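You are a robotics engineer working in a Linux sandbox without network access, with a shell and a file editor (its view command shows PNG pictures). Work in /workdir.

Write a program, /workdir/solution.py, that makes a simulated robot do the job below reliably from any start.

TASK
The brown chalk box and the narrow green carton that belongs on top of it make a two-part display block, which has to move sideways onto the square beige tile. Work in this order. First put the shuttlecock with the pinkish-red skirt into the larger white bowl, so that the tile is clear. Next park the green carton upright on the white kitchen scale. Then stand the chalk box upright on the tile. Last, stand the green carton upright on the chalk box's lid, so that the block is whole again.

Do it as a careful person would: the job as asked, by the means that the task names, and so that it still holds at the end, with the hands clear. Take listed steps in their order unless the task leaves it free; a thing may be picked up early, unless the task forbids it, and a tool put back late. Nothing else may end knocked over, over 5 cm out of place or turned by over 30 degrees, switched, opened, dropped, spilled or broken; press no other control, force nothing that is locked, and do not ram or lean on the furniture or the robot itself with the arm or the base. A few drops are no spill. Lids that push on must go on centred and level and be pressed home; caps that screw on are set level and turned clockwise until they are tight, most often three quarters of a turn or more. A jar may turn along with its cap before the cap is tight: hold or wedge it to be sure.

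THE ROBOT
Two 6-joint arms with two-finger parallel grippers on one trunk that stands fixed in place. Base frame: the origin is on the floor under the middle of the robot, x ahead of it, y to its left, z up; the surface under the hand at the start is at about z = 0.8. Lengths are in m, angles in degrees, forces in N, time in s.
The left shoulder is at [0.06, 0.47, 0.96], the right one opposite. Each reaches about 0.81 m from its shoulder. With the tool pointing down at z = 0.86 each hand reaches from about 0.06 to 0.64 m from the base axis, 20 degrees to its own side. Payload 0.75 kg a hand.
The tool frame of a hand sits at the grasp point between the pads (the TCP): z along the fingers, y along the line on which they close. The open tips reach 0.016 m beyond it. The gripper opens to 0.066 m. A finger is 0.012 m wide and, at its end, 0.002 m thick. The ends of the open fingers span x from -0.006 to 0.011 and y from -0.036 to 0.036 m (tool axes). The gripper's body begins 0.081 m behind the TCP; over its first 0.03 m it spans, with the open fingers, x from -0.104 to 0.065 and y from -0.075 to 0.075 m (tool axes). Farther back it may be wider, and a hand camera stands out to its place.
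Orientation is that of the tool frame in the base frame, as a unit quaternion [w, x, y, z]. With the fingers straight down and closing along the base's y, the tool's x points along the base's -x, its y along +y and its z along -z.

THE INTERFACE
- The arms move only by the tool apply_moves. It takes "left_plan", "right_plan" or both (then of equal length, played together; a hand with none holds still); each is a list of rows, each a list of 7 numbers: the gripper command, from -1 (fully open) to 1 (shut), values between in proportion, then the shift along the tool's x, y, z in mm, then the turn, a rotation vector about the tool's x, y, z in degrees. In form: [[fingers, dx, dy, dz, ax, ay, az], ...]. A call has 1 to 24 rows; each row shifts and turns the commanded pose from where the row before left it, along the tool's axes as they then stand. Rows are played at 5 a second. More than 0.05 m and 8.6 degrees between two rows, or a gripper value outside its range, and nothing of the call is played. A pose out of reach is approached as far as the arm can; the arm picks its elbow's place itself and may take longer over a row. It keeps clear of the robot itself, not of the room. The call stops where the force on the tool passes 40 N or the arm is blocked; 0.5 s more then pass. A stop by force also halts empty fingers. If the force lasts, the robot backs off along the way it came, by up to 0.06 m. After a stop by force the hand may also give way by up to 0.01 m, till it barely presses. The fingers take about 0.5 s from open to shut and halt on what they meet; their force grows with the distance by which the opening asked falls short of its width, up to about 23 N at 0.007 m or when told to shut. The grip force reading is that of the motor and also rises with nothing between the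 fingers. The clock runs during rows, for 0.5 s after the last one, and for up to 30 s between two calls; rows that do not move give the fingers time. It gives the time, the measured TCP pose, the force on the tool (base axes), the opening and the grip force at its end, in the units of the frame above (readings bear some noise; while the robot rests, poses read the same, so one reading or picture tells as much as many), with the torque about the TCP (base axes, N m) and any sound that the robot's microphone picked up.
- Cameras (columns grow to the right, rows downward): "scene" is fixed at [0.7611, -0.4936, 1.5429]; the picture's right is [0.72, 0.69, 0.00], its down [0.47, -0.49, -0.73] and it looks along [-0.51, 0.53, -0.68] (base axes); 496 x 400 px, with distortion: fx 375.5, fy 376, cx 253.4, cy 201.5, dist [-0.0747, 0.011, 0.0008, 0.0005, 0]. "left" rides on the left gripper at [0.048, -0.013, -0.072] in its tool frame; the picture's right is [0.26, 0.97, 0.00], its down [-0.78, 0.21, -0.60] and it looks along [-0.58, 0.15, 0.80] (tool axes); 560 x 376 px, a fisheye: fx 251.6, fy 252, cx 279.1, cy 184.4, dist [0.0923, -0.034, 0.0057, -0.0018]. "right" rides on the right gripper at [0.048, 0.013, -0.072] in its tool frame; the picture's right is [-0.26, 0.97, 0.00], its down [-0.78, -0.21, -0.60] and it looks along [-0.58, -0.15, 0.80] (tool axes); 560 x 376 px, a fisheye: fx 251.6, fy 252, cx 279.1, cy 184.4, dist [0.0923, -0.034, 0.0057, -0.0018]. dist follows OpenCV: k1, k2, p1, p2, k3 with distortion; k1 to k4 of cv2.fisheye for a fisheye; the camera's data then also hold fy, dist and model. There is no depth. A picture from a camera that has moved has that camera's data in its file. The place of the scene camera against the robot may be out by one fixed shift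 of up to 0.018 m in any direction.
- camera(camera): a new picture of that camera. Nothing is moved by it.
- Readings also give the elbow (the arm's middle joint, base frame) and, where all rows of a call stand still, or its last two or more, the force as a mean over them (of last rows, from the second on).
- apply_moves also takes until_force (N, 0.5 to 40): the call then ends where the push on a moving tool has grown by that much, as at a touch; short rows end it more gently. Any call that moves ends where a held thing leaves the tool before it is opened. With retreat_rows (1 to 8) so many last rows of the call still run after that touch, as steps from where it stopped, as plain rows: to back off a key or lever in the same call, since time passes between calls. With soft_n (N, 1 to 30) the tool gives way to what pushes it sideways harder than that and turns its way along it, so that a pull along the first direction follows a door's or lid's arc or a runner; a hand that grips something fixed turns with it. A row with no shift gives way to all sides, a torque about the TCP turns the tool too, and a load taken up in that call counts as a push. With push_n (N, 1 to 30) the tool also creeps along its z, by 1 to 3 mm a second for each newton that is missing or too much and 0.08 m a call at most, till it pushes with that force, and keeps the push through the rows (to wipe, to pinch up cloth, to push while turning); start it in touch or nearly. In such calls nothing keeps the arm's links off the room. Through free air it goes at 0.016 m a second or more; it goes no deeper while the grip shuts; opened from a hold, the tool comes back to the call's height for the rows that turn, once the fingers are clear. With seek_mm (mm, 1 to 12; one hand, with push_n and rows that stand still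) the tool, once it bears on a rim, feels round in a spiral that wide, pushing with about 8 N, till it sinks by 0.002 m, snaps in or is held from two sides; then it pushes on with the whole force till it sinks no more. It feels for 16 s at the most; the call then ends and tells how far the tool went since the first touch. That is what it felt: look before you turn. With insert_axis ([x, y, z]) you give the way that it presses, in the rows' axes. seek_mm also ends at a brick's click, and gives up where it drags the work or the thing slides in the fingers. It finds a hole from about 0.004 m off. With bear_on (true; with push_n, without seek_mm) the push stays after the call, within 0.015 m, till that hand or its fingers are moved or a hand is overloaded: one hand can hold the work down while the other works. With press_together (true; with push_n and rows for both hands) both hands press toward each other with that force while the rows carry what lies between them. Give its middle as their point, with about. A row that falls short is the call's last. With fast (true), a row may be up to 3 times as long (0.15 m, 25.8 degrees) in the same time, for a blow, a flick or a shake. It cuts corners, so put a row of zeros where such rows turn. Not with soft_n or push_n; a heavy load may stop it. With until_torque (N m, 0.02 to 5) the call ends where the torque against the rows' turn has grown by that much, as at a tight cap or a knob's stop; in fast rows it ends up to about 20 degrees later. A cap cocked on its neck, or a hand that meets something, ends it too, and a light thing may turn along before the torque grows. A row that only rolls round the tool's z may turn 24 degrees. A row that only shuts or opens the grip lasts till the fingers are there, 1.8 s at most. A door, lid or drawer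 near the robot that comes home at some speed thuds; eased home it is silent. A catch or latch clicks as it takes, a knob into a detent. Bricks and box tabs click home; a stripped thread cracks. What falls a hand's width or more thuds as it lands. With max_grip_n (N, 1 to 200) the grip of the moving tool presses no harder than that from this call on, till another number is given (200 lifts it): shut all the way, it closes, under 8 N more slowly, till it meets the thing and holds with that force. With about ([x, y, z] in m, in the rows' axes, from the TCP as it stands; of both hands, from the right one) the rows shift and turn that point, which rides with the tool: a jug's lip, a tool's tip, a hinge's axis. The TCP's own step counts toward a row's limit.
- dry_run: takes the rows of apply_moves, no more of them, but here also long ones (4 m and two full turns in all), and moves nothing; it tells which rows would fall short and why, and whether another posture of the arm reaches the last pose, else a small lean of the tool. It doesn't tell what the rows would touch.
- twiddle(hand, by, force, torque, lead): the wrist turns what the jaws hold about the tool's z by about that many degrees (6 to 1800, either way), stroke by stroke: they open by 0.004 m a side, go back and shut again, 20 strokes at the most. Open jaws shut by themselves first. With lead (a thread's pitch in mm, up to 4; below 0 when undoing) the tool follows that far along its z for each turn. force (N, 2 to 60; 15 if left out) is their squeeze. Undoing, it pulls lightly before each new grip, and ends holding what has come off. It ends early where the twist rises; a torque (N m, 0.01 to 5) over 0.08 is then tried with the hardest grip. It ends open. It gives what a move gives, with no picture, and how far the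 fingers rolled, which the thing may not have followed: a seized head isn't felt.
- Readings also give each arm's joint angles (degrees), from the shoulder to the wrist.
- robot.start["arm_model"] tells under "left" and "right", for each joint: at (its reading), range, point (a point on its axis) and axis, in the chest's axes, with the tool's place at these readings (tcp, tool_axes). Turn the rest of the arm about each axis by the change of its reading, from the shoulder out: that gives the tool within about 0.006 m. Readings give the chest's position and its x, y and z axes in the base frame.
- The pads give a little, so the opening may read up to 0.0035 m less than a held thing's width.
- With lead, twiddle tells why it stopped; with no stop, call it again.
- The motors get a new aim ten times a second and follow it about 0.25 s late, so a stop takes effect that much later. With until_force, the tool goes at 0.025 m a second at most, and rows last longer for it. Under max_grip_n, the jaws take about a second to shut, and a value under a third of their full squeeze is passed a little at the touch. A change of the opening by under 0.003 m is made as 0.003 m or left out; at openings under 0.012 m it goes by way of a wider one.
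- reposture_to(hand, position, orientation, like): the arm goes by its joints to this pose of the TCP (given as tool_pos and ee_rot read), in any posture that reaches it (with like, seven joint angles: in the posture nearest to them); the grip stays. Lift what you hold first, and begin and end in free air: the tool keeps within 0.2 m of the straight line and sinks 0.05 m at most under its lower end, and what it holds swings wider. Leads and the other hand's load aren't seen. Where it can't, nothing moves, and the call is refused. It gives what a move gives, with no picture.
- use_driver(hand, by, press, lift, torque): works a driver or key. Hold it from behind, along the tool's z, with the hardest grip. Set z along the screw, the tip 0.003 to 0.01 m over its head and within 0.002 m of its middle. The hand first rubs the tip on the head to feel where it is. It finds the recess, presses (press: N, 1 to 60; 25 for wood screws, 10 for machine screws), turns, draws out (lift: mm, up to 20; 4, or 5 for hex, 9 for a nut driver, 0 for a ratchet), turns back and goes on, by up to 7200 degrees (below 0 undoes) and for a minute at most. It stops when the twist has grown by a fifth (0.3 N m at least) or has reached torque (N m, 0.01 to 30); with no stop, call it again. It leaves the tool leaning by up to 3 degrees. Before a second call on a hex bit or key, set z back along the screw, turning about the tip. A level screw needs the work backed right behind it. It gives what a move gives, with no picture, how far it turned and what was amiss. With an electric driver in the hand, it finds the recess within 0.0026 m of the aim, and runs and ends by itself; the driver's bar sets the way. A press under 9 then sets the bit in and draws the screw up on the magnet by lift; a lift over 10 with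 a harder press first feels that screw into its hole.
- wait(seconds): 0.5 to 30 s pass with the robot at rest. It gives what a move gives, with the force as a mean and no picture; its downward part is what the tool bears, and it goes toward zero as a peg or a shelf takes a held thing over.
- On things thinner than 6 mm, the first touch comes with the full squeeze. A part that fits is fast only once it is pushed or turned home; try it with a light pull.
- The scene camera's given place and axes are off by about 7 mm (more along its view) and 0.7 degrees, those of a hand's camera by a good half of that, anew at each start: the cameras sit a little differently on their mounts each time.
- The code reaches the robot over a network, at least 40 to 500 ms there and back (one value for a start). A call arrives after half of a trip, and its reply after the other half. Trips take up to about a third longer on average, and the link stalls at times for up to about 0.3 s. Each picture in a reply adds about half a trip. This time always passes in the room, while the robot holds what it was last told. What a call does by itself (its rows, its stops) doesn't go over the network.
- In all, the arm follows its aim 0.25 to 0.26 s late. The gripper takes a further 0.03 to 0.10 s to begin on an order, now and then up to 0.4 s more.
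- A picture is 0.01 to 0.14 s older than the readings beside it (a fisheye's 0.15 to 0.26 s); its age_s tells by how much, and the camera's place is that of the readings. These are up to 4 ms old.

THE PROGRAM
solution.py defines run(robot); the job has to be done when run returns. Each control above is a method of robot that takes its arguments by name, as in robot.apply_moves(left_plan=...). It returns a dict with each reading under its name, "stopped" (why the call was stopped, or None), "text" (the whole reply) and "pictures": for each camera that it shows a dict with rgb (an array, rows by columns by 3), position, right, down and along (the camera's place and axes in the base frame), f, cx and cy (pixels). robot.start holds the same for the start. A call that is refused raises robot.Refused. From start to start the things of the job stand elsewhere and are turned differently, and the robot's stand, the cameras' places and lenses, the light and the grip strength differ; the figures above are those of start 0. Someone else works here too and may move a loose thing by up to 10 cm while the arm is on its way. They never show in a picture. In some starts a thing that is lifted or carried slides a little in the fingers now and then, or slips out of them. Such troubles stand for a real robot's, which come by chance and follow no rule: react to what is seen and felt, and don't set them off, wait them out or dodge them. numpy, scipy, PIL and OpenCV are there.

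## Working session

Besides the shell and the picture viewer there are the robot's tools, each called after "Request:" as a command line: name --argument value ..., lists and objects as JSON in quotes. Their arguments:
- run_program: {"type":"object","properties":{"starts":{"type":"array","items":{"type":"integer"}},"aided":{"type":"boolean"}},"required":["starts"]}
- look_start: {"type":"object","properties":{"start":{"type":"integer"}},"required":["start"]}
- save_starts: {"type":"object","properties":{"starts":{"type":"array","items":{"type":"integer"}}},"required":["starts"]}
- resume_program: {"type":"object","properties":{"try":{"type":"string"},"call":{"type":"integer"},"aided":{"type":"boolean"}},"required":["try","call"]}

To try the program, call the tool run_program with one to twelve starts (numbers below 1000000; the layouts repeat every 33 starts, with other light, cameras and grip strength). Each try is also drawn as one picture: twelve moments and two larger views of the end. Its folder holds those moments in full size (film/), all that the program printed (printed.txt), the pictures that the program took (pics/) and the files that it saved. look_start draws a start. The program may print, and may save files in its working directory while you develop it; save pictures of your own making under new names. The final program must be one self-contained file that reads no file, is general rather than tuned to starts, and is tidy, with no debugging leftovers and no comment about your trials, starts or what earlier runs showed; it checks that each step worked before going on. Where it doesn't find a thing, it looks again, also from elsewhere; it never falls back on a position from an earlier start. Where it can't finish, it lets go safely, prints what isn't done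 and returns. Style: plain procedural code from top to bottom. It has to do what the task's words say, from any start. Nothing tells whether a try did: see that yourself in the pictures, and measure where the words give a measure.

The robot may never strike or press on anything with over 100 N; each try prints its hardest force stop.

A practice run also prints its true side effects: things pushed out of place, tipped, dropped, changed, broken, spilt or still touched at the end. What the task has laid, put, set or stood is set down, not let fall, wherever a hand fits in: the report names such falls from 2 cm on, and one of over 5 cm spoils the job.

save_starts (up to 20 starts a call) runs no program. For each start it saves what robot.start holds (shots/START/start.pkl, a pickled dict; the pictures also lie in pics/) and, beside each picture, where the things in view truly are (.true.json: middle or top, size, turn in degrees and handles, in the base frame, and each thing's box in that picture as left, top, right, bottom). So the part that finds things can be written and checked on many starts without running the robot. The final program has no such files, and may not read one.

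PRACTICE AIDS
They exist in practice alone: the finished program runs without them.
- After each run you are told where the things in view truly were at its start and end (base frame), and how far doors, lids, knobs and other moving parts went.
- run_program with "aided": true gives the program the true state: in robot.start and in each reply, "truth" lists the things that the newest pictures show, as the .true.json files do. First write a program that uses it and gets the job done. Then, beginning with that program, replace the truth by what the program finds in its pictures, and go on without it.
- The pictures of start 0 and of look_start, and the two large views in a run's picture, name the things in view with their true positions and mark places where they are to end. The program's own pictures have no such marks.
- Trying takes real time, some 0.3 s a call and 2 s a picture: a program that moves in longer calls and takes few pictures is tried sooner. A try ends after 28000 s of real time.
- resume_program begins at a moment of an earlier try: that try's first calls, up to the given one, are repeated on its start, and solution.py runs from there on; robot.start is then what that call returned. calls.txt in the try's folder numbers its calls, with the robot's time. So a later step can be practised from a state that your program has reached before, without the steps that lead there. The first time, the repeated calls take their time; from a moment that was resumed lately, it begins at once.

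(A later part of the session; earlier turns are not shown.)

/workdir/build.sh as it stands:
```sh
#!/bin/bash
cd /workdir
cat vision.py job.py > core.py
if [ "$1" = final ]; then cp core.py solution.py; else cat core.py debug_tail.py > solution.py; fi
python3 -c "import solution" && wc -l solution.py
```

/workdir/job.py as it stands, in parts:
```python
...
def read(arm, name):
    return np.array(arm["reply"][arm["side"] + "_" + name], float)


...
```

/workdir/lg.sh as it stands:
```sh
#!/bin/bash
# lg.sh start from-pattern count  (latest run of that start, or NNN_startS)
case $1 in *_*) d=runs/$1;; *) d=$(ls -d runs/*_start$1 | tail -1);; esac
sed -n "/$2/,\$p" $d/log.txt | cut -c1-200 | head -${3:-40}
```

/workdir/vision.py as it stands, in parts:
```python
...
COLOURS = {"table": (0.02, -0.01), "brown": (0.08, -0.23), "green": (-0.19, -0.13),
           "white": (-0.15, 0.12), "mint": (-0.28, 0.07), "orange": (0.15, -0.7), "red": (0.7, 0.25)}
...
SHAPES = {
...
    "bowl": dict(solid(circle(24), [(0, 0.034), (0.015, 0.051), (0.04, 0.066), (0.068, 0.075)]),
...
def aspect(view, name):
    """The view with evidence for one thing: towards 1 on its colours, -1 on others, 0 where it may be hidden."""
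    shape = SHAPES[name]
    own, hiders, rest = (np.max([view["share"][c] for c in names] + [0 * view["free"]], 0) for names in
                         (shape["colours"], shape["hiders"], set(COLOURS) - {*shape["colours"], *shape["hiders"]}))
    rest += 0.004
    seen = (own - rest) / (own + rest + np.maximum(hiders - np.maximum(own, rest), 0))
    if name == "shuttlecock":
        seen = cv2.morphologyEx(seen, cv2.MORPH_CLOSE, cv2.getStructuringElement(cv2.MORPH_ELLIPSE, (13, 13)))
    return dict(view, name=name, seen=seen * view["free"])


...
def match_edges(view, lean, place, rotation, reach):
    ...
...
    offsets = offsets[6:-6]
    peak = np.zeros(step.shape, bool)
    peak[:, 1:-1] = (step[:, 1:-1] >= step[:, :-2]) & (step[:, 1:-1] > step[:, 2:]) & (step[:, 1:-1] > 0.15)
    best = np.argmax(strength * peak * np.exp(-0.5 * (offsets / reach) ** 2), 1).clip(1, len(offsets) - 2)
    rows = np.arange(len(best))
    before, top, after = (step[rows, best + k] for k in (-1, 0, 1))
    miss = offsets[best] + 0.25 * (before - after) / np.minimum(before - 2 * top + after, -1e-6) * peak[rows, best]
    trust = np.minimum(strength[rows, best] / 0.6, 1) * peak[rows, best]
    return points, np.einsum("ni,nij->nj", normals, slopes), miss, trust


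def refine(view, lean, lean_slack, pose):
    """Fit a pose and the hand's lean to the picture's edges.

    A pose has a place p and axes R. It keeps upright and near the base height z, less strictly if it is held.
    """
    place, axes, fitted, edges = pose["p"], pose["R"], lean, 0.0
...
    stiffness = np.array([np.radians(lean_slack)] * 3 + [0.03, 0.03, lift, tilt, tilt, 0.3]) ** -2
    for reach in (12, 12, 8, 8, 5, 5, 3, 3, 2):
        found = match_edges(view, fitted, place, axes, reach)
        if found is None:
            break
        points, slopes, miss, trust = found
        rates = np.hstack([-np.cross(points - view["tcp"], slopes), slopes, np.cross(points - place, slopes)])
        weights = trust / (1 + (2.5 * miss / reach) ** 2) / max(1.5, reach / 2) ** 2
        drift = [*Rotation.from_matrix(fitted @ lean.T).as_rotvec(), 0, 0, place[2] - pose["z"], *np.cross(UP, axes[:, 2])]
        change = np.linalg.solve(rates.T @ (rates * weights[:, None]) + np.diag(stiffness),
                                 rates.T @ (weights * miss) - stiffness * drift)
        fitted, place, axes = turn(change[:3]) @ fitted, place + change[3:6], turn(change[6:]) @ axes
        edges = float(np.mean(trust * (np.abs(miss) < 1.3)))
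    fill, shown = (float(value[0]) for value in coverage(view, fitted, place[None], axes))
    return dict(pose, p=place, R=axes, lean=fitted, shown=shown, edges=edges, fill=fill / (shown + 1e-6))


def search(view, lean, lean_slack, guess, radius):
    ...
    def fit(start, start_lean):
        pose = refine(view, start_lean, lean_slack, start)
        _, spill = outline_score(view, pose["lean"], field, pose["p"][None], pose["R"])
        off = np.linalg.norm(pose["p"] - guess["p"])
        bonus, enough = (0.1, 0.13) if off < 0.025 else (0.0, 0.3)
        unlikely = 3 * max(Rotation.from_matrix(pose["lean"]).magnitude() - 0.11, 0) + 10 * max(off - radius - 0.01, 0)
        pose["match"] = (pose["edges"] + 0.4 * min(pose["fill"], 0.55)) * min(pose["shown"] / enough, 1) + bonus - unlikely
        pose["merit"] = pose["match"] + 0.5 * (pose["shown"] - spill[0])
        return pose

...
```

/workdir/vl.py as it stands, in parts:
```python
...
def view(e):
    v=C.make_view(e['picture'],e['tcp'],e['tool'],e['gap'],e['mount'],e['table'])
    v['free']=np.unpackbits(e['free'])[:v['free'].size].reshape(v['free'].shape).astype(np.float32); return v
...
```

```bash
cd /workdir && ./lg.sh 18 "#7[0-9] " 50 | cut -c1-135
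```

```text
 mv l #70 [0 0 -9] -> [359 141 929] F [2 0 6] g66.0 J [90 23 73 -105] 
 mv l #71 [0 0 -7] -> [360 142 922] F [2 0 6] g66.0 J [90 23 72 -105] 
 mv l #72 [0 -1 -29] -> [361 141 893] F [2 -1 6] g66.0 J [92 24 68 -107] 
   TEXT heard: thud
 mv l #73 [0 0 0] -> [360 141 892] F [-1 3 7] g58.0 J [92 24 67 -107] 
 mv l #74 [0 0 52] -> [356 143 915] F [2 -2 -15] g58.0 J [89 23 74 -104]  {box [355 147 881] -137/3}
 mv l #75 [0 0 29] -> [357 142 949] F [2 0 -8] g61.4 J [86 22 79 -102]  {box [358 139 858] -138/0}
   TEXT stopped in row 1 (left hand): the held thing left the tool; the commanded pose is now the measured one
 mv l #76 [-108 -69 13] -> [356 140 956] F [-9 8 -4] g32.5 J [86 23 79 -101] 
!! stand box on tile: stopped in row 1 (left hand): the held thing left the tool; the commanded pose is now the measured one
 mv l #77 [0 0 156] -> [356 140 1113] F [-15 11 -10] g0.0 J [56 23 106 -90] 
 mv l #78 [-55 62 0] -> [303 200 1106] F [13 -10 7] g0.0 J [81 23 101 -95] 
 mv l #79 [-63 -100 64] -> [237 105 1178] F [-4 15 -13] g0.0 J [62 -11 100 41] 
FIND 23 l r0.24 lean [1.3 1.5] box [343 137 794] 43/0 e0.88 f0.64 sh1.00 m1.10 err [-15 -2 -6] 1 
FIND 24 l r0.24 lean [1.3 1.4] box [343 137 796] 43/0 e0.89 f0.63 sh1.00 m1.11 err [-15 -2 -4] 1 
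 mv l #81 [173 94 -169] -> [408 195 1010] F [-15 7 -5] g0.0 J [76 21 90 -110] 
FIND 25 l r0.12 lean [2.  0.5] box [359 135 801] 44/0 e0.95 f0.76 sh0.67 m1.27 err [1 -4 1] 2 
 mv l #83 [-49 -61 -21] -> [362 136 982] F [12 -8 3] g0.0 J [81 23 82 -102] 
FIND 26 l r0.12 lean [1.8 0.5] box [357 137 801] 44/0 e0.90 f0.58 sh0.54 m1.22 err [-1 -2 1] 2 
 mv l #85 [-6 1 -16] -> [356 137 964] F [12 -8 1] g0.0 J [85 23 79 -103] 
FIND 27 l r0.12 lean [1.7 0.4] box [357 137 800] 44/0 e0.86 f0.67 sh0.58 m1.18 err [-1 -2 0] 2 
 mv l #87 [1 0 -19] -> [356 137 953] F [7 -3 4] g0.0 J [87 23 76 -104] 
FIND 28 l r0.12 lean [1.5 0.4] box [360 140 800] 45/0 e0.85 f0.77 sh0.55 m1.17 err [2 1 0] 3 
 mv l #89 [3 2 -16] -> [359 137 943] F [1 -2 6] g0.0 J [88 24 74 -106] 
 mv l #90 [0 2 -13] -> [360 137 936] F [6 -4 19] g0.0 J [89 24 72 -107] 
 mv l #91 [0 0 51] -> [358 141 958] F [1 -2 -8] g0.0 J [85 23 79 -104] 
 mv l #92 [0 0 28] -> [359 141 986] F [1 -2 -7] g0.0 J [81 23 84 -102] 
 mv l #93 [0 -1 2] -> [361 140 991] F [-2 0 -7] g0.0 J [80 23 84 -102] 
FIND 29 l r0.12 lean [ 1.1 -0.4] box [360 136 801] 44/0 e0.91 f0.67 sh0.53 m1.23 err [1 -3 1] 2 
 mv l #95 [-1 -3 -25] -> [361 136 984] F [1 1 5] g0.0 J [82 23 82 -102] 
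FIND 30 l r0.12 lean [ 1.  -0.5] box [360 138 801] 44/0 e0.90 f0.68 sh0.51 m1.22 err [1 -1 1] 2 
 mv l #97 [0 1 -38] -> [362 136 947] F [2 0 5] g0.0 J [86 23 76 -104] 
FIND 31 l r0.12 lean [ 0.9 -0.7] box [354 132 801] 44/0 e0.86 f0.67 sh0.55 m1.18 err [-5 -7 1] 2 
 mv l #99 [-8 -4 -2] -> [355 134 939] F [6 -4 4] g0.0 J [87 23 75 -104] 
FIND 32 l r0.12 lean [ 0.7 -0.7] box [353 131 800] 44/0 e0.84 f0.65 sh0.51 m1.16 err [-6 -8 0] 2 
 mv l #101 [-2 -3 -3] -> [353 130 937] F [5 -2 4] g0.0 J [88 24 75 -104] 
 mv l #102 [0 1 -8] -> [353 130 935] F [10 -4 14] g0.0 J [88 24 74 -104] 
 mv l #103 [0 0 51] -> [351 131 963] F [1 -1 -8] g0.0 J [84 23 81 -101] 
 mv l #104 [0 0 23] -> [350 132 987] F [0 -1 -8] g0.0 J [81 23 84 -100] 
 mv l #105 [3 -1 1] -> [352 131 993] F [-4 2 -7] g0.0 J [79 23 85 -99] 
FIND 33 l r0.12 lean [-0.8 -2.1] box [362 134 802] 44/0 e0.93 f0.68 sh0.56 m1.25 err [3 -4 2] 2 
 mv l #107 [10 3 -26] -> [361 134 980] F [-12 10 -2] g0.0 J [79 23 85 -100] 
FIND 34 l r0.12 lean [-0.8 -2.3] box [362 134 801] 44/0 e0.91 f0.57 sh0.50 m1.23 err [3 -4 1] 2 
 mv l #109 [1 0 -34] -> [365 132 948] F [1 -1 6] g0.0 J [82 23 80 -102] 
FIND 35 l r0.12 lean [-0.9 -2.2] box [361 135 800] 45/0 e0.89 f0.58 sh0.54 m1.21 err [2 -3 0] 3 
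 mv l #111 [-4 3 -2] -> [361 135 940] F [7 -6 3] g0.0 J [83 23 80 -103] 
FIND 36 l r0.12 lean [-1.1 -2.3] box [363 138 801] 44/0 e0.85 f0.69 sh0.51 m1.17 err [4 0 1] 2 
 mv l #113 [2 3 -3] -> [362 137 937] F [6 -6 3] g0.0 J [84 23 79 -103] 
 mv l #114 [1 1 -8] -> [363 137 935] F [11 -7 12] g0.0 J [84 23 78 -104] 
 mv l #115 [0 0 51] -> [362 140 967] F [0 -2 -8] g0.0 J [79 22 85 -101] 
```

```bash
cd /workdir && python3 vl.py 3 0.8 10:42 14:28,37 12:13,34,56 >/dev/null; ./lg.sh 12 "FIND 1[2] " 200 | grep -E "FIND|!!" | cut -c1-110 | sed -n '1,4p;20,27p;42,48p'
```

```text
FIND 12 l r0.12 lean [ 3.5 -3.8] scale [413 318 800] -178/0 e0.98 f0.21 sh0.37 m1.06 err [13 -32 0] 2 
FIND 13 l r0.12 lean [ 3.  -4.2] scale [401 323 803] -174/0 e0.45 f0.26 sh0.18 m0.65 err [1 -27 3] 6 REJECTED
!! park carton on scale: the scale is not where it was
FIND 14 l r0.24 lean [ 2.  -2.9] scale [530 181 801] 43/0 e0.56 f-0.13 sh0.36 m0.50 err [130 -169 1] 43 REJECT
FIND 30 l r0.12 lean [ 5.4 -5.5] box [499 136 813] 60/0 e0.69 f0.86 sh0.49 m0.94 err [2 -26 13] -0 
FIND 31 l r0.12 lean [ 5.5 -5.7] box [499 132 811] 59/0 e0.71 f0.55 sh0.52 m0.94 err [2 -30 11] -1 
FIND 32 l r0.12 lean [ 5.  -5.7] box [501 140 796] 60/0 e0.86 f0.90 sh0.15 m1.11 err [4 -22 -4] -0 
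FIND 33 l r0.12 lean [ 5.1 -6. ] box [498 128 800] 60/0 e0.75 f0.83 sh0.33 m0.99 err [1 -34 0] 0 
FIND 34 l r0.12 lean [ 2.3 -5.2] box [469 33 800] 150/0 e0.65 f0.85 sh1.00 m0.87 err [-28 -129 0] 90 
FIND 35 l r0.12 lean [ 3.9 -4.8] box [499 156 804] -179/0 e0.49 f0.47 sh0.96 m0.68 err [2 -6 4] -59 REJECTED
!! stand box on tile: the box is not where it was
FIND 36 l r0.24 lean [-0.9 -7.2] box [494 185 794] 62/0 e0.83 f0.54 sh0.94 m1.00 err [-3 23 -6] 2 
FIND 51 r r0.12 lean [-1.1 -1.2] tile [408 -25 798] 89/0 e1.00 f0.87 sh1.00 m1.32 err [8 5 -2] -1 
FIND 52 r r0.03 lean [-1.  -1.2] box [406 -27 844] 113/5 e0.76 f0.84 sh1.00 m1.08 err [16 3 6] -9 
FIND 53 r r0.12 lean [-1.1 -1.2] tile [408 -26 799] 178/0 e0.85 f0.91 sh0.42 m1.17 err [8 4 -1] -2 
FIND 54 r r0.12 lean [-1.2 -0.9] box [402 -25 812] 115/0 e0.90 f0.83 sh1.00 m1.22 err [7 4 0] -2 
FIND 55 r r0.12 lean [-1.9 -0.2] box [398 -30 813] 116/0 e1.00 f0.97 sh1.00 m1.32 err [3 -1 1] -1 
FIND 56 l r0.12 lean [ 0.6 -5.6] carton [403 368 835] 45/0 e0.51 f0.10 sh1.00 m0.55 err [-19 24 17] 24 REJECTE
!! stand carton on box: the carton is not where it was
```

View /workdir/v/a.png

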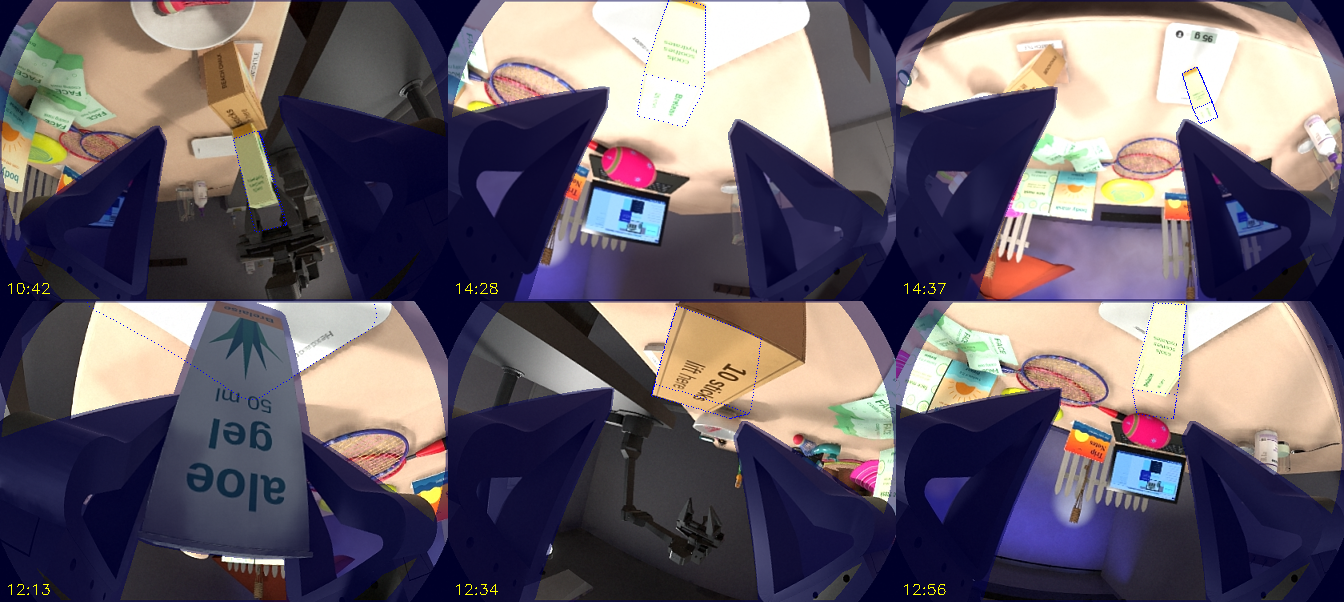

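```bash
cd /workdir && python3 - <<'E'
s=open('vision.py').read()
old=s[s.index('    shape = SHAPES[name]\n    own, hiders'):s.index('    rest += 0.004')]
new='''    shape, share = SHAPES[name], dict(view["share"])
    if name == "carton":
        share["brown"] = np.maximum(share["brown"] - share["green"], 0)  # the two look alike when over-exposed
    own, hiders, rest = (np.max([share[c] for c in names] + [0 * view["free"]], 0) for names in
                         (shape["colours"], shape["hiders"], set(COLOURS) - {*shape["colours"], *shape["hiders"]}))
'''
s=s.replace(old,new)
s=s.replace('''    trust = np.minimum(strength[rows, best] / 0.6, 1) * peak[rows, best]
''','''    trust = np.minimum(strength[rows, best] / 0.6, 1) * peak[rows, best]
    blank = profile[..., 0].min(1) > np.sqrt(255)
''')
s=s.replace('''slopes), miss, trust
''','''slopes), miss, trust, blank
''')
s=s.replace("points, slopes, miss, trust = found","points, slopes, miss, trust, blank = found")
s=s.replace("edges = float(np.mean(trust * (np.abs(miss) < 1.3)))","edges = float(np.mean(np.maximum(trust * (np.abs(miss) < 1.3), 0.5 * blank)))")
s=s.replace(".magnitude() - 0.11, 0)",".magnitude() - 0.14, 0)")
s=s.replace('''        pose["match"] = (pose["edges"] + 0.4 * min(pose["fill"], 0.55)) * min(pose["shown"] / enough, 1) + bonus - unlikely
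        pose["merit"] = pose["match"] + 0.5 * (pose["shown"] - spill[0])''','''        evidence = pose["edges"] + 0.4 * min(pose["fill"], 0.55) - 0.4 * spill[0]
        pose["match"] = evidence * min(pose["shown"] / enough, 1) + bonus - unlikely
        pose["merit"] = pose["match"] + 0.5 * pose["shown"]''')
open('vision.py','w').write(s)
E
./build.sh; ONLY=carton RE=1 python3 st.py 009_start12 009_start14 008_start5 | cut -c1-120; ./lg.sh 12 "FIND 2[3] " 30 | cut -c1-120
```

```text
921 solution.py
carton 41 true m [0.61, 0.66, 1.03] false [np.float64(0.61), np.float64(0.6), np.float64(0.6), np.float64(0.59), np.floa
     009_start12:56 r0.12 l carton err [-19  24  17] 24 lean [ 0.5 -5.5] e0.53 f0.20 sh1.00 m0.61
     009_start14:28 r0.12 l carton err [ 1  2 -1] -1 lean [-0.9  1. ] e0.57 f0.06 sh0.99 m0.69
     009_start14:29 r0.12 l carton err [3 1 0] -1 lean [-0.6  0.5] e0.61 f0.19 sh1.00 m0.78
     009_start14:44 r0.24 l carton err [ 2  0 -2] 0 lean [-0.2  1. ] e0.59 f0.10 sh1.00 m0.63
     009_start14:46 r0.24 l carton err [ 25  18 -15] -0 lean [ 1.3 -0.5] e0.60 f0.13 sh1.00 m0.65
     009_start14:55 r0.12 l carton err [ 11  10 -14] 90 lean [ 0.5 -1.2] e0.51 f0.13 sh0.98 m0.66
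     009_start14:57 r0.12 l carton err [ 2  2 -1] -0 lean [-0.7  0.9] e0.57 f0.08 sh0.99 m0.70
     009_start14:58 r0.12 l carton err [ 4  3 -1] 1 lean [-0.4  0.4] e0.62 f0.18 sh1.00 m0.79
     009_start14:59 r0.12 l carton err [  9   9 -16] 90 lean [-0.5  0.6] e0.55 f-0.03 sh1.00 m0.64
     009_start14:61 r0.12 l carton err [ 2  2 -1] -0 lean [-0.7  1. ] e0.55 f0.07 sh0.99 m0.67
     009_start14:38 r0.24 l carton err [-135 -171  112] 53 lean [-8.5 -1.3] e0.64 f0.00 sh1.00 m0.60
     009_start14:43 r0.24 l carton err [-142 -172  -18] 55 lean [-0.9  6.7] e0.56 f0.24 sh1.00 m0.61
carton* 4 true m [1.23, 1.23, 1.27] false [] least 0.7
FIND 23 l r0.12 lean [ 3.6 -5.3] box [499 158 808] 61/0 e0.83 f0.81 sh0.49 m1.15 err [2 -4 8] 1 
 mv l #75 [3 0 -27] -> [500 156 957] F [5 -2 6] g66.0 J [52 38 92 -96] 
FIND 24 l r0.12 lean [ 4.  -5.7] box [499 157 809] 61/0 e0.80 f0.72 sh0.59 m1.09 err [2 -5 9] 1 
 mv l #77 [-1 2 -2] -> [499 157 952] F [15 -5 8] g66.0 J [53 38 91 -97] 
FIND 25 l r0.12 lean [ 3.7 -5.7] box [500 158 811] 62/0 e0.81 f0.67 sh0.61 m1.11 err [3 -4 11] 2 
 mv l #79 [1 1 -5] -> [500 157 952] F [21 -8 15] g66.0 J [54 39 91 -97] 
 mv l #80 [-5 3 52] -> [495 162 973] F [-2 0 -8] g66.0 J [50 38 96 -93] 
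 mv l #81 [0 0 30] -> [497 163 1005] F [-5 1 -8] g66.0 J [43 38 101 -89] 
 mv l #82 [3 -5 -6] -> [499 159 1023] F [6 -1 6] g66.0 J [48 55 99 -94] 
FIND 26 l r0.12 lean [ 5.  -5.8] box [505 162 811] 60/0 e0.90 f0.86 sh0.16 m1.14 err [8 0 11] -0 
 mv l #84 [7 3 -47] -> [505 162 977] F [5 -2 6] g66.0 J [50 55 98 -101] 
FIND 27 l r0.12 lean [ 5.  -5.6] box [503 152 813] 60/0 e0.73 f0.75 sh0.43 m0.99 err [6 -10 13] 0 
 mv l #86 [-2 -10 -19] -> [505 153 957] F [8 -1 7] g66.0 J [52 55 95 -103] 
FIND 28 l r0.12 lean [ 5.7 -6. ] box [502 142 813] 60/0 e0.65 f0.79 sh0.55 m0.86 err [5 -20 13] -0 
 mv l #88 [-3 -11 -2] -> [499 143 957] F [-23 8 4] g66.0 J [52 57 95 -103] 
FIND 29 l r0.12 lean [ 5.7 -6. ] box [503 140 814] 59/0 e0.72 f0.57 sh0.52 m0.94 err [6 -22 14] -1 
 mv l #90 [4 -3 -2] -> [504 138 957] F [-25 10 2] g66.0 J [49 57 95 -102] 
FIND 30 l r0.12 lean [ 5.4 -5.5] box [499 136 813] 60/0 e0.69 f0.86 sh0.49 m0.94 err [2 -26 13] -0 
 mv l #92 [-5 -2 -2] -> [501 133 956] F [25 -7 13] g66.0 J [51 57 94 -102] 
FIND 31 l r0.12 lean [ 5.5 -5.7] box [499 132 811] 59/0 e0.71 f0.55 sh0.52 m0.94 err [2 -30 11] -1 
 mv l #94 [-2 -2 -9] -> [499 131 956] F [24 -7 18] g66.0 J [52 58 93 -102] 
 mv l #95 [-3 2 48] -> [494 136 964] F [-2 0 -8] g66.0 J [51 56 96 -99] 
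 mv l #96 [0 0 40] -> [495 136 1004] F [-2 1 -8] g66.0 J [45 57 100 -93] 
 mv l #97 [1 -2 -5] -> [496 136 1008] F [-11 3 -6] g66.0 J [44 57 100 -93] 
FIND 32 l r0.12 lean [ 5.  -5.7] box [501 140 796] 60/0 e0.86 f0.90 sh0.15 m1.11 err [4 -22 -4] -0 
 mv l #99 [5 4 -47] -> [499 139 980] F [-1 1 4] g66.0 J [49 56 96 -99] 
FIND 33 l r0.12 lean [ 5.1 -6. ] box [498 128 800] 60/0 e0.75 f0.83 sh0.33 m0.99 err [1 -34 0] 0 
 mv l #101 [17 82 33] -> [518 220 986] F [-3 0 -8] g66.0 J [48 55 105 -101] 
FIND 34 l r0.12 lean [ 2.3 -5.2] box [469 33 800] 150/0 e0.65 f0.85 sh1.00 m0.87 err [-28 -129 0] 90 
 mv l #103 [-126 -141 27] -> [390 83 1035] F [-11 15 -8] g66.0 J [81 -6 61 24] 
```

```bash
cd /workdir && ls && wc vision.py job.py debug_tail.py && cat build.sh && cat vision.py
```

```text
build.sh
core.py
dbg.py
debug_tail.py
e1.py
e2.py
e3.py
e4.py
e5.py
e6.py
e7.py
ev.py
exp1.py
geo.py
job.py
k2.py
kin.py
lg.sh
mont.py
neg.py
old_aided.py
pics
rp.py
runs
shots
solution.py
st.py
start0
summ.py
t1.py
v
vision.py
vision_v1.py
vl.py
vlog.py
zoom.py
  378  2805 20989 vision.py
  482  2484 20899 job.py
   61   487  4074 debug_tail.py
  921  5776 45962 total
#!/bin/bash
cd /workdir
cat vision.py job.py > core.py
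if [ "$1" = final ]; then cp core.py solution.py; else cat core.py debug_tail.py > solution.py; fi
python3 -c "import solution" && wc -l solution.py
import cv2
import numpy as np
from scipy.spatial.transform import Rotation

UP = np.array([0.0, 0.0, 1.0])
TABLE_Z = 0.8
TILE_Z = TABLE_Z + 0.012
SCALE_Z = TABLE_Z + 0.018
BOX_HEIGHT = 0.118
OPENING = 0.066
SHOULDERS = {"left": [0.06, 0.47, 0.96], "right": [0.06, -0.47, 0.96]}
WRIST, EASY_REACH, FULL_REACH = 0.2, 0.545, 0.578
GRIP_FORCE = 15
ATTEMPTS = 4
# Tool position, heading, tilt and the middle of the table area that is searched from there.
VIEWPOINTS = {
    "left": [([0.18, 0.24, 1.2], -15, 15, [0.40, 0.22]), ([0.24, 0.10, 1.17], -25, 15, [0.40, 0.03]),
             ([0.26, 0.42, 1.15], -25, 15, [0.42, 0.33])],
    "right": [([0.20, -0.18, 1.17], 15, 15, [0.38, -0.17]), ([0.24, -0.11, 1.14], 30, 15, [0.39, 0.0]),
              ([0.28, -0.36, 1.12], 25, 10, [0.40, -0.30])],
}
# Height of the grip above the base and depth below the top; play: sideways error allowed before the fingers go down;
# stations: places to look from, as distance behind the grip and height above the top.
GRASPS = {
    "shuttlecock": {"height": 0.023, "depth": 0.012, "widths": (0.02, 0.04), "play": 0.008, "period": 180,
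                    "stations": [(0.03, 0.115), (0.005, 0.045)]},
    "carton": {"height": 0.097, "depth": 0.04, "widths": (0.033, 0.05), "play": 0.005, "period": 90,
               "stations": [(0.10, 0.07), (0.04, 0.05), (0.015, 0.033)]},
    "box": {"height": 0.093, "depth": 0.025, "widths": (0.053, 0.063), "play": 0.0011, "period": 180,
            "stations": [(0.09, 0.095), (0.0, 0.07), (0.0, 0.047), (0.0, 0.027)]},
}
CAMERA_ON_HAND = {"left": [0.048, -0.013, -0.0725], "right": [0.048, 0.013, -0.0725]}
# Outline of one open finger in tool axes: outer edge, tip, inner edge.
FINGER = np.array([[13.0, 45.9, -8.0], [8.0, 35.4, 16.8], [8.0, 33.0, 16.8],
                   [-1.7, 33.0, 16.8], [-15.0, 36.7, -20.0]]) / 1000

# Log(red / green) and log(blue / green) of each material, less those of the table.
COLOURS = {"table": (0.02, -0.01), "brown": (0.08, -0.23), "green": (-0.19, -0.13),
           "white": (-0.15, 0.12), "mint": (-0.28, 0.07), "orange": (0.15, -0.7), "red": (0.7, 0.25)}


def turn(vector):
    return Rotation.from_rotvec(vector).as_matrix()


def unit(v):
    return v / (np.linalg.norm(v, axis=-1, keepdims=True) + 1e-12)


def rectangle(length, width, radius=0.0):
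    angles = np.radians([0, 30, 60, 90] if radius else [45])
    points = []
    for k, (sx, sy) in enumerate([(1, 1), (-1, 1), (-1, -1), (1, -1)]):
        for a in angles + k * np.pi / 2:
            points.append([sx * (length / 2 - radius) + radius * np.cos(a),
                           sy * (width / 2 - radius) + radius * np.sin(a), 0.0])
    return np.array(points)


def solid(outline, profile, rotation=np.eye(3), shift=(0, 0, 0)):
    """Samples of a solid made of rings: the outline, scaled, at each (height, scale) of the profile.

    edges holds point, direction and both face normals; faces holds point and normal times area.
    """
    profile = [(profile[0][0], 1e-3)] + profile + [(profile[-1][0], 1e-3)]
    rings = np.array([outline * scale + height * UP for height, scale in profile])
    following = np.roll(rings, -1, 1)
    normals = unit(np.cross(following[1:] - rings[:-1], rings[1:] - following[:-1]))
    edges, faces = [], []
    for k, i in np.ndindex(normals.shape[:2]):
        a, b, c, d, normal = rings[k, i], following[k, i], rings[k + 1, i], following[k + 1, i], normals[k, i]
        for start, end, other in [(a, c, normals[k, i - 1]), (a, b, normals[max(k - 1, 0), i])]:
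            if normal @ other < 0.999:
                count = max(1, round(np.linalg.norm(end - start) / 0.004))
                edges += [(start + (end - start) * (j + 0.5) / count, unit(end - start), normal, other)
                          for j in range(count)]
        m, n = (int(np.ceil(np.linalg.norm(e) / 0.05)) for e in (b + d - a - c, c + d - a - b))
        for s, t in (np.array(list(np.ndindex(2 * m, n))) + 0.5) / [2 * m, n]:
            p, q = a + (b - a) * s, c + (d - c) * s
            area = np.linalg.norm(np.cross((b - a) * (1 - t) + (d - c) * t, q - p)) / (2 * m * n)
            faces.append((p + (q - p) * t, normal * area))
    edges, faces = np.array(edges) @ rotation.T, np.array(faces) @ rotation.T
    edges[:, 0] += shift
    faces[:, 0] += shift
    return {"edges": edges, "faces": faces, "creases": len(outline) == 4}


def block(length, width, height, radius=0.0):
    return dict(solid(rectangle(length, width, radius), [(0, 1), (height, 1)]), size=(length, width, height))


def circle(count):
    angles = np.arange(count) * 2 * np.pi / count
    return np.stack([np.cos(angles), np.sin(angles), 0 * angles], 1)


# Each origin is the middle of the base; the shuttlecock's lies under its cork, with x towards the tip.
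# colours: its own; hiders: those of things that may be in front of it; period: of its symmetry; least: fit accepted.
SHAPES = {
    "box": dict(block(0.130, 0.060, 0.118), colours=["brown"], hiders=["green", "orange", "mint", "red"], period=180, least=0.7),
    "carton": dict(block(0.046, 0.040, 0.137), colours=["green", "orange"], hiders=[], period=180, least=0.7),
    "tile": dict(block(0.120, 0.120, 0.012), colours=["table", "white"], hiders=["red", "brown"], period=90, least=0.97),
    "scale": dict(block(0.220, 0.170, 0.018, 0.018), colours=["white"], hiders=["brown", "green"], period=180, least=0.7),
    "bowl": dict(solid(circle(24), [(0, 0.034), (0.015, 0.051), (0.04, 0.066), (0.068, 0.075)]),
                 colours=["white"], hiders=["red"], period=1, least=0.85),
    "shuttlecock": dict(solid(circle(16), [(-0.069, 0.0265), (-0.0105, 0.013), (-0.01, 0.0165), (0.009, 0.0165),
                                           (0.017, 0.0143), (0.023, 0.008), (0.025, 0.002)],
                              turn([0, np.radians(95), 0]), (0, 0, 0.0175)),
                        colours=["red"], hiders=[], period=360, least=0.75),
}


def pixels(picture, points):
    """Fisheye projection of points given in the camera's axes."""
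    x, y, z = np.moveaxis(points, -1, 0)
    radius = np.hypot(x, y) + 1e-9
    angle = np.arctan2(radius, z)
    k1, k2, k3, k4 = (float(k) for k in picture["dist"])
    a2 = angle * angle
    scale = angle * (1 + a2 * (k1 + a2 * (k2 + a2 * (k3 + a2 * k4)))) / radius
    scale = np.where(angle < 1.3, scale, 10 / radius)
    return np.stack([picture["f"] * x * scale + picture["cx"], picture["fy"] * y * scale + picture["cy"]], -1)


def sample(image, at):
    """Image values at sub-pixel places, zero outside."""
    count = at.size // 2
    values = cv2.remap(image, np.resize(np.float32(at), (count // 200 + 1, 200, 2)), None, cv2.INTER_LINEAR)
    return values.reshape(-1, *image.shape[2:])[:count].reshape(at.shape[:-1] + image.shape[2:])


def chroma(logs):
    return np.dstack([logs[..., 0] - logs[..., 1], logs[..., 2] - logs[..., 1]])


def table_colour(picture):
    smooth = cv2.GaussianBlur(picture["rgb"].astype(np.float32), (0, 0), 1.0)
    tint = chroma(np.log(smooth + 15))
    beige = ((smooth[..., 0] > 120) & (smooth[..., 0] < 248) & (np.abs(tint[..., 0] - 0.2) < 0.16)
             & (np.abs(tint[..., 1] + 0.16) < 0.16))
    return np.median(tint[beige], 0)


def materials(rgb, table):
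    """Per-pixel share of each material, allowing for channels that are over-exposed."""
    logs = np.log(cv2.GaussianBlur(rgb.astype(np.float32), (0, 0), 0.8) + 15)
    tint, full = chroma(logs), np.float32(np.log(268))
    weights = {}
    for name, colour in COLOURS.items():
        u, v = np.float32(table + colour)
        green = logs[..., 2] - v
        expected = chroma(np.minimum(np.dstack([green + u, green, logs[..., 2]]), full))
        spread = {"red": 0.16, "orange": 0.08}.get(name, 0.045)
        weights[name] = (1 + (((tint - expected) / spread) ** 2).sum(2) / 4) ** -3
    light = logs.max(2)
    weights["white"] *= 2 * np.clip((light - np.log(125)) / 0.4, 0, 1)
    lit = np.clip((light - np.log(50)) / 0.3, 0, 1)
    return {name: w * lit for name, w in weights.items()}


def finger_mask(picture, axes, place, gap):
    """One where neither the hand's own fingers nor the lens rim are in the way."""
    rows, columns = np.indices(picture["rgb"].shape[:2])
    free = (np.hypot(columns - picture["cx"], rows - picture["cy"]) < 280).astype(np.uint8)
    root = [FINGER[1] + 3.0 * (FINGER[0] - FINGER[1]), [-0.02, 0.09, -0.05], FINGER[3] + 2.3 * (FINGER[4] - FINGER[3])]
    ring = np.vstack([FINGER[3:0:-1], root]) - [0, (OPENING - gap) / 2, 0]
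    ring = np.concatenate([np.linspace(a, b, 12) for a, b in zip(ring, np.roll(ring, -1, 0))])
    for side in (1, -1):
        cv2.fillPoly(free, [np.int32(pixels(picture, (ring * [1, side, 1] - place) @ axes))], 0)
    return cv2.erode(free, np.ones((5, 5), np.uint8), borderValue=0).astype(np.float32)


def make_view(picture, tcp, tool, gap, mount, table):
    """A hand picture with all that the fits need. mount: the camera's axes and place on the hand."""
    axes, place = mount
    smooth = cv2.GaussianBlur(picture["rgb"].astype(np.float32), (0, 0), 0.6)
    roots = np.sqrt(smooth + 10)
    contrast = np.dstack([roots.mean(2), 3 * (roots[..., 0] - roots[..., 1]), 3 * (roots[..., 2] - roots[..., 1])])
    return {"picture": picture, "tcp": tcp, "axes": tool @ axes, "offset": tool @ place, "contrast": contrast,
            "share": materials(picture["rgb"], table), "free": finger_mask(picture, axes, place, gap)}


def camera_pose(view, lean):
    return lean @ view["axes"], view["tcp"] + lean @ view["offset"]


def without(view, lean, name, pose):
    """The view with the part that a thing hides left out."""
    axes, eye = camera_pose(view, lean)
    at = pixels(view["picture"], (SHAPES[name]["edges"][:, 0] @ pose["R"].T + pose["p"] - eye) @ axes)
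    hull, free = cv2.convexHull(np.int32(at)), view["free"].copy()
    cv2.fillPoly(free, [hull], 0)
    cv2.polylines(free, [hull], True, 0, 7)
    return dict(view, free=free)


def aspect(view, name):
    """The view with evidence for one thing: towards 1 on its colours, -1 on others, 0 where it may be hidden."""
    shape, share = SHAPES[name], dict(view["share"])
    if name == "carton":
        share["brown"] = np.maximum(share["brown"] - share["green"], 0)  # the two look alike when over-exposed
    own, hiders, rest = (np.max([share[c] for c in names] + [0 * view["free"]], 0) for names in
                         (shape["colours"], shape["hiders"], set(COLOURS) - {*shape["colours"], *shape["hiders"]}))
    rest += 0.004
    seen = (own - rest) / (own + rest + np.maximum(hiders - np.maximum(own, rest), 0))
    if name == "shuttlecock":
        seen = cv2.morphologyEx(seen, cv2.MORPH_CLOSE, cv2.getStructuringElement(cv2.MORPH_ELLIPSE, (13, 13)))
    return dict(view, name=name, seen=seen * view["free"])


def find_mount(picture, axes, place):
    """The camera's true place on the hand, from the outline of the open fingers."""
    bright = cv2.GaussianBlur(picture["rgb"].max(2).astype(np.float32), (0, 0), 0.7)
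    points, ahead, outward = [], [], []
    for side in (1, -1):
        corners = FINGER * [1, side, 1]
        for i, steps in [(0, np.linspace(0.1, 0.85, 12)), (2, np.linspace(0.25, 0.75, 6)), (3, np.linspace(0.05, 0.7, 12))]:
            points += [corners[i] + s * (corners[i + 1] - corners[i]) for s in steps]
            ahead += [0.001 * side * unit(corners[i + 1] - corners[i])] * len(steps)
    points, ahead = np.array(points), np.array(ahead)
    at = pixels(picture, (points - place) @ axes)
    normals = unit(pixels(picture, (points + ahead - place) @ axes) - at)[:, ::-1] * [-1, 1]

    def steps_at(places, width):
        at = pixels(picture, (points - places[:, None]) @ axes)
        return np.sqrt(np.clip(sample(bright, at + width * normals) - sample(bright, at - width * normals), 0, None))

    grid = np.stack(np.meshgrid(*[np.arange(-6, 7)] * 3), -1).reshape(-1, 3)
    for spacing, width in [(0.002, 4.0), (0.0005, 1.5), (0.00012, 0.7)]:
        places = place + spacing * grid
        steps = steps_at(places, width)
        place = places[steps.sum(1).argmax()]
    return place, float((steps_at(place[None], 2.0) > 5).mean())


def edge_field(view, blur):
    """Sharp edges as doubled-angle vectors of their normals, spread over blur pixels."""
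    smooth = cv2.GaussianBlur(view["contrast"], (0, 0), 0.9)
    smooth -= cv2.GaussianBlur(smooth, (0, 0), 4.0)
    gx, gy = (cv2.Sobel(smooth, cv2.CV_32F, dx, 1 - dx) / 8 for dx in (1, 0))
    field = np.dstack([(gx * gx - gy * gy).sum(2), 2 * (gx * gy).sum(2)])
    power = np.linalg.norm(field, axis=2)
    field *= (view["free"] / (cv2.dilate(power, np.ones((9, 9), np.uint8)) + 0.012))[..., None]
    field = cv2.GaussianBlur(field, (0, 0), blur) * blur
    return field / np.maximum(np.linalg.norm(field, axis=2, keepdims=True), 1)


def coverage(view, lean, places, rotation):
    """For each place: the mean evidence within the thing's outline there, and the share of it in view.

    Glare may take the colour from a lid, so there it hardly counts against the thing.
    """
    axes, eye = camera_pose(view, lean)
    faces = SHAPES[view["name"]]["faces"]
    points, normals = np.float32(np.moveaxis(faces @ rotation.T @ axes, 1, 0))
    rays = np.float32((places - eye) @ axes)[:, None] + points
    areas = np.maximum(-np.einsum("pij,ij->pi", rays, normals), 0) / np.einsum("pij,pij->pi", rays, rays) ** 1.5
    areas /= areas.sum(1, keepdims=True) + 1e-9
    at = pixels(view["picture"], rays)
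    floor = np.where((unit(faces[:, 1])[:, 2] > 0.9) & (view["name"] in ("box", "carton")), -0.1, -1)
    return (areas * np.maximum(sample(view["seen"], at), floor)).sum(1), (areas * sample(view["free"], at)).sum(1)


def outline_score(view, lean, field, places, rotation):
    """For each place: how well the picture's edges follow the thing's outline, and how much of its colour lies outside."""
    axes, eye = camera_pose(view, lean)
    shape = SHAPES[view["name"]]
    edges = shape["edges"][::len(shape["edges"]) // 110 + 1]
    points, along, first, second = np.float32(np.moveaxis(edges @ rotation.T @ axes, 1, 0))
    rays = np.float32((places - eye) @ axes)[:, None] + points
    outline = np.einsum("pij,ij->pi", rays, first) * np.einsum("pij,ij->pi", rays, second) < 0
    place, edge = np.nonzero(outline)
    at = pixels(view["picture"], rays[outline])
    tx, ty = unit(pixels(view["picture"], rays[outline] + 0.002 * along[edge]) - at).T
    found = sample(field, at)
    follow = found[:, 0] * (ty * ty - tx * tx) - found[:, 1] * 2 * tx * ty
    away = unit(np.cross(rays[outline], along[edge]))
    away *= np.sign((away * (first + second)[edge]).sum(1, keepdims=True))
    spill = sample(view["seen"], pixels(view["picture"], unit(rays[outline]) + 0.025 * away)).clip(0)
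    spill *= "table" not in shape["colours"]
    return (np.bincount(place, values, len(places)) / (outline.sum(1) + 1) for values in (follow, spill))


def match_edges(view, lean, place, rotation, reach):
    """Seek the picture's edges within reach pixels of the thing's visible edges."""
    axes, eye = camera_pose(view, lean)
    shape = SHAPES[view["name"]]
    points, along, first, second = np.moveaxis(shape["edges"] @ rotation.T, 1, 0)
    points = points + place
    facing = np.array([(unit(eye - points) * n).sum(1) for n in (first, second)])
    outline = (facing.max(0) > 0) & (facing.min(0) < 0.04)
    keep = outline | ((facing.min(0) > 0.15) & shape["creases"])
    at = pixels(view["picture"], (points - eye) @ axes)
    keep &= sample(view["free"], at) > 0.99
    if keep.sum() < 5:
        return None
    points, along, at, outline, away = points[keep], along[keep], at[keep], outline[keep], (first + second)[keep]
    slopes = np.stack([pixels(view["picture"], (points + 1e-5 * e - eye) @ axes) - at for e in np.eye(3)], 2) / 1e-5
    tangents = unit(np.einsum("nij,nj->ni", slopes, along))
    normals = tangents[:, ::-1] * [1, -1]
    normals *= np.sign(np.einsum("ni,nij,nj->n", normals, slopes, away))[:, None]
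    offsets = np.arange(-reach - 3, reach + 3.1, 0.5)
    lines = at[:, None] + normals[:, None] * offsets[:, None]
    profile = np.mean([sample(view["contrast"], lines + s * tangents[:, None]) for s in (-2, 0, 2)], 0)
    inside, free = sample(view["seen"], lines), sample(view["free"], lines)
    step = np.linalg.norm(profile[:, 8:-4] - profile[:, 4:-8], axis=2) * (np.minimum(free[:, :-12], free[:, 12:]) > 0.99)
    by_colour = outline[:, None] & ("table" not in shape["colours"])
    strength = np.sqrt(step) * np.where(by_colour, np.clip((inside[:, :-12] - inside[:, 12:]) / 2, 0.25, 1), 0.6)
    offsets = offsets[6:-6]
    peak = np.zeros(step.shape, bool)
    peak[:, 1:-1] = (step[:, 1:-1] >= step[:, :-2]) & (step[:, 1:-1] > step[:, 2:]) & (step[:, 1:-1] > 0.15)
    best = np.argmax(strength * peak * np.exp(-0.5 * (offsets / reach) ** 2), 1).clip(1, len(offsets) - 2)
    rows = np.arange(len(best))
    before, top, after = (step[rows, best + k] for k in (-1, 0, 1))
    miss = offsets[best] + 0.25 * (before - after) / np.minimum(before - 2 * top + after, -1e-6) * peak[rows, best]
    trust = np.minimum(strength[rows, best] / 0.6, 1) * peak[rows, best]
    blank = profile[..., 0].min(1) > np.sqrt(255)
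    return points, np.einsum("ni,nij->nj", normals, slopes), miss, trust, blank


def refine(view, lean, lean_slack, pose):
    """Fit a pose and the hand's lean to the picture's edges.

    A pose has a place p and axes R. It keeps upright and near the base height z, less strictly if it is held.
    """
    place, axes, fitted, edges = pose["p"], pose["R"], lean, 0.0
    lift, tilt = (0.012, 0.06) if pose.get("held") else (0.005, 0.002)
    stiffness = np.array([np.radians(lean_slack)] * 3 + [0.03, 0.03, lift, tilt, tilt, 0.3]) ** -2
    for reach in (12, 12, 8, 8, 5, 5, 3, 3, 2):
        found = match_edges(view, fitted, place, axes, reach)
        if found is None:
            break
        points, slopes, miss, trust, blank = found
        rates = np.hstack([-np.cross(points - view["tcp"], slopes), slopes, np.cross(points - place, slopes)])
        weights = trust / (1 + (2.5 * miss / reach) ** 2) / max(1.5, reach / 2) ** 2
        drift = [*Rotation.from_matrix(fitted @ lean.T).as_rotvec(), 0, 0, place[2] - pose["z"], *np.cross(UP, axes[:, 2])]
        change = np.linalg.solve(rates.T @ (rates * weights[:, None]) + np.diag(stiffness),
                                 rates.T @ (weights * miss) - stiffness * drift)
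        fitted, place, axes = turn(change[:3]) @ fitted, place + change[3:6], turn(change[6:]) @ axes
        edges = float(np.mean(np.maximum(trust * (np.abs(miss) < 1.3), 0.5 * blank)))
    fill, shown = (float(value[0]) for value in coverage(view, fitted, place[None], axes))
    return dict(pose, p=place, R=axes, lean=fitted, shown=shown, edges=edges, fill=fill / (shown + 1e-6))


def search(view, lean, lean_slack, guess, radius):
    """The best fit of a thing within radius of a guess. A fit next to the guess is preferred."""
    shape = SHAPES[view["name"]]
    steps = np.arange(-radius, radius + 1e-6, 0.01)
    places = guess["p"] + np.array([[x, y, 0] for x in steps for y in steps if np.hypot(x, y) < radius + 0.005])
    middle = guess["p"] + UP * shape["faces"][:, 0, 2].mean()
    field = edge_field(view, min(1.5 / np.linalg.norm(middle - camera_pose(view, lean)[1]), 10.0))
    soft = dict(view, seen=cv2.GaussianBlur(view["seen"], (0, 0), 2.0))
    rotations = [turn(UP * np.radians(yaw)) for yaw in range(0, shape["period"], 10)]
    scores = []
    for rotation in rotations:
        follow, spill = outline_score(soft, lean, field, places, rotation)
        scores.append(coverage(soft, lean, places, rotation)[0] + follow - 0.6 * spill)
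    scores = np.array(scores)

    def fit(start, start_lean):
        pose = refine(view, start_lean, lean_slack, start)
        _, spill = outline_score(view, pose["lean"], field, pose["p"][None], pose["R"])
        off = np.linalg.norm(pose["p"] - guess["p"])
        bonus, enough = (0.1, 0.13) if off < 0.025 else (0.0, 0.3)
        unlikely = 3 * max(Rotation.from_matrix(pose["lean"]).magnitude() - 0.14, 0) + 10 * max(off - radius - 0.01, 0)
        evidence = pose["edges"] + 0.4 * min(pose["fill"], 0.55) - 0.4 * spill[0]
        pose["match"] = evidence * min(pose["shown"] / enough, 1) + bonus - unlikely
        pose["merit"] = pose["match"] + 0.5 * pose["shown"]
        return pose

    fits = [fit(guess, lean)]
    for _ in range(10):
        k, i = np.unravel_index(scores.argmax(), scores.shape)
        fits.append(fit(dict(guess, p=places[i], R=rotations[k]), lean))
        scores[np.ix_(np.arange(k - 1, k + 2) % len(scores), np.linalg.norm(places - places[i], axis=1) < 0.016)] = -9
    best = max(fits, key=lambda pose: pose["merit"])
    fits += [fit(dict(best, R=turn(UP * np.radians(yaw)) @ best["R"]), best["lean"]) for yaw in (-12, 0, 12, 90)]
    return max(fits, key=lambda pose: pose["merit"])
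```

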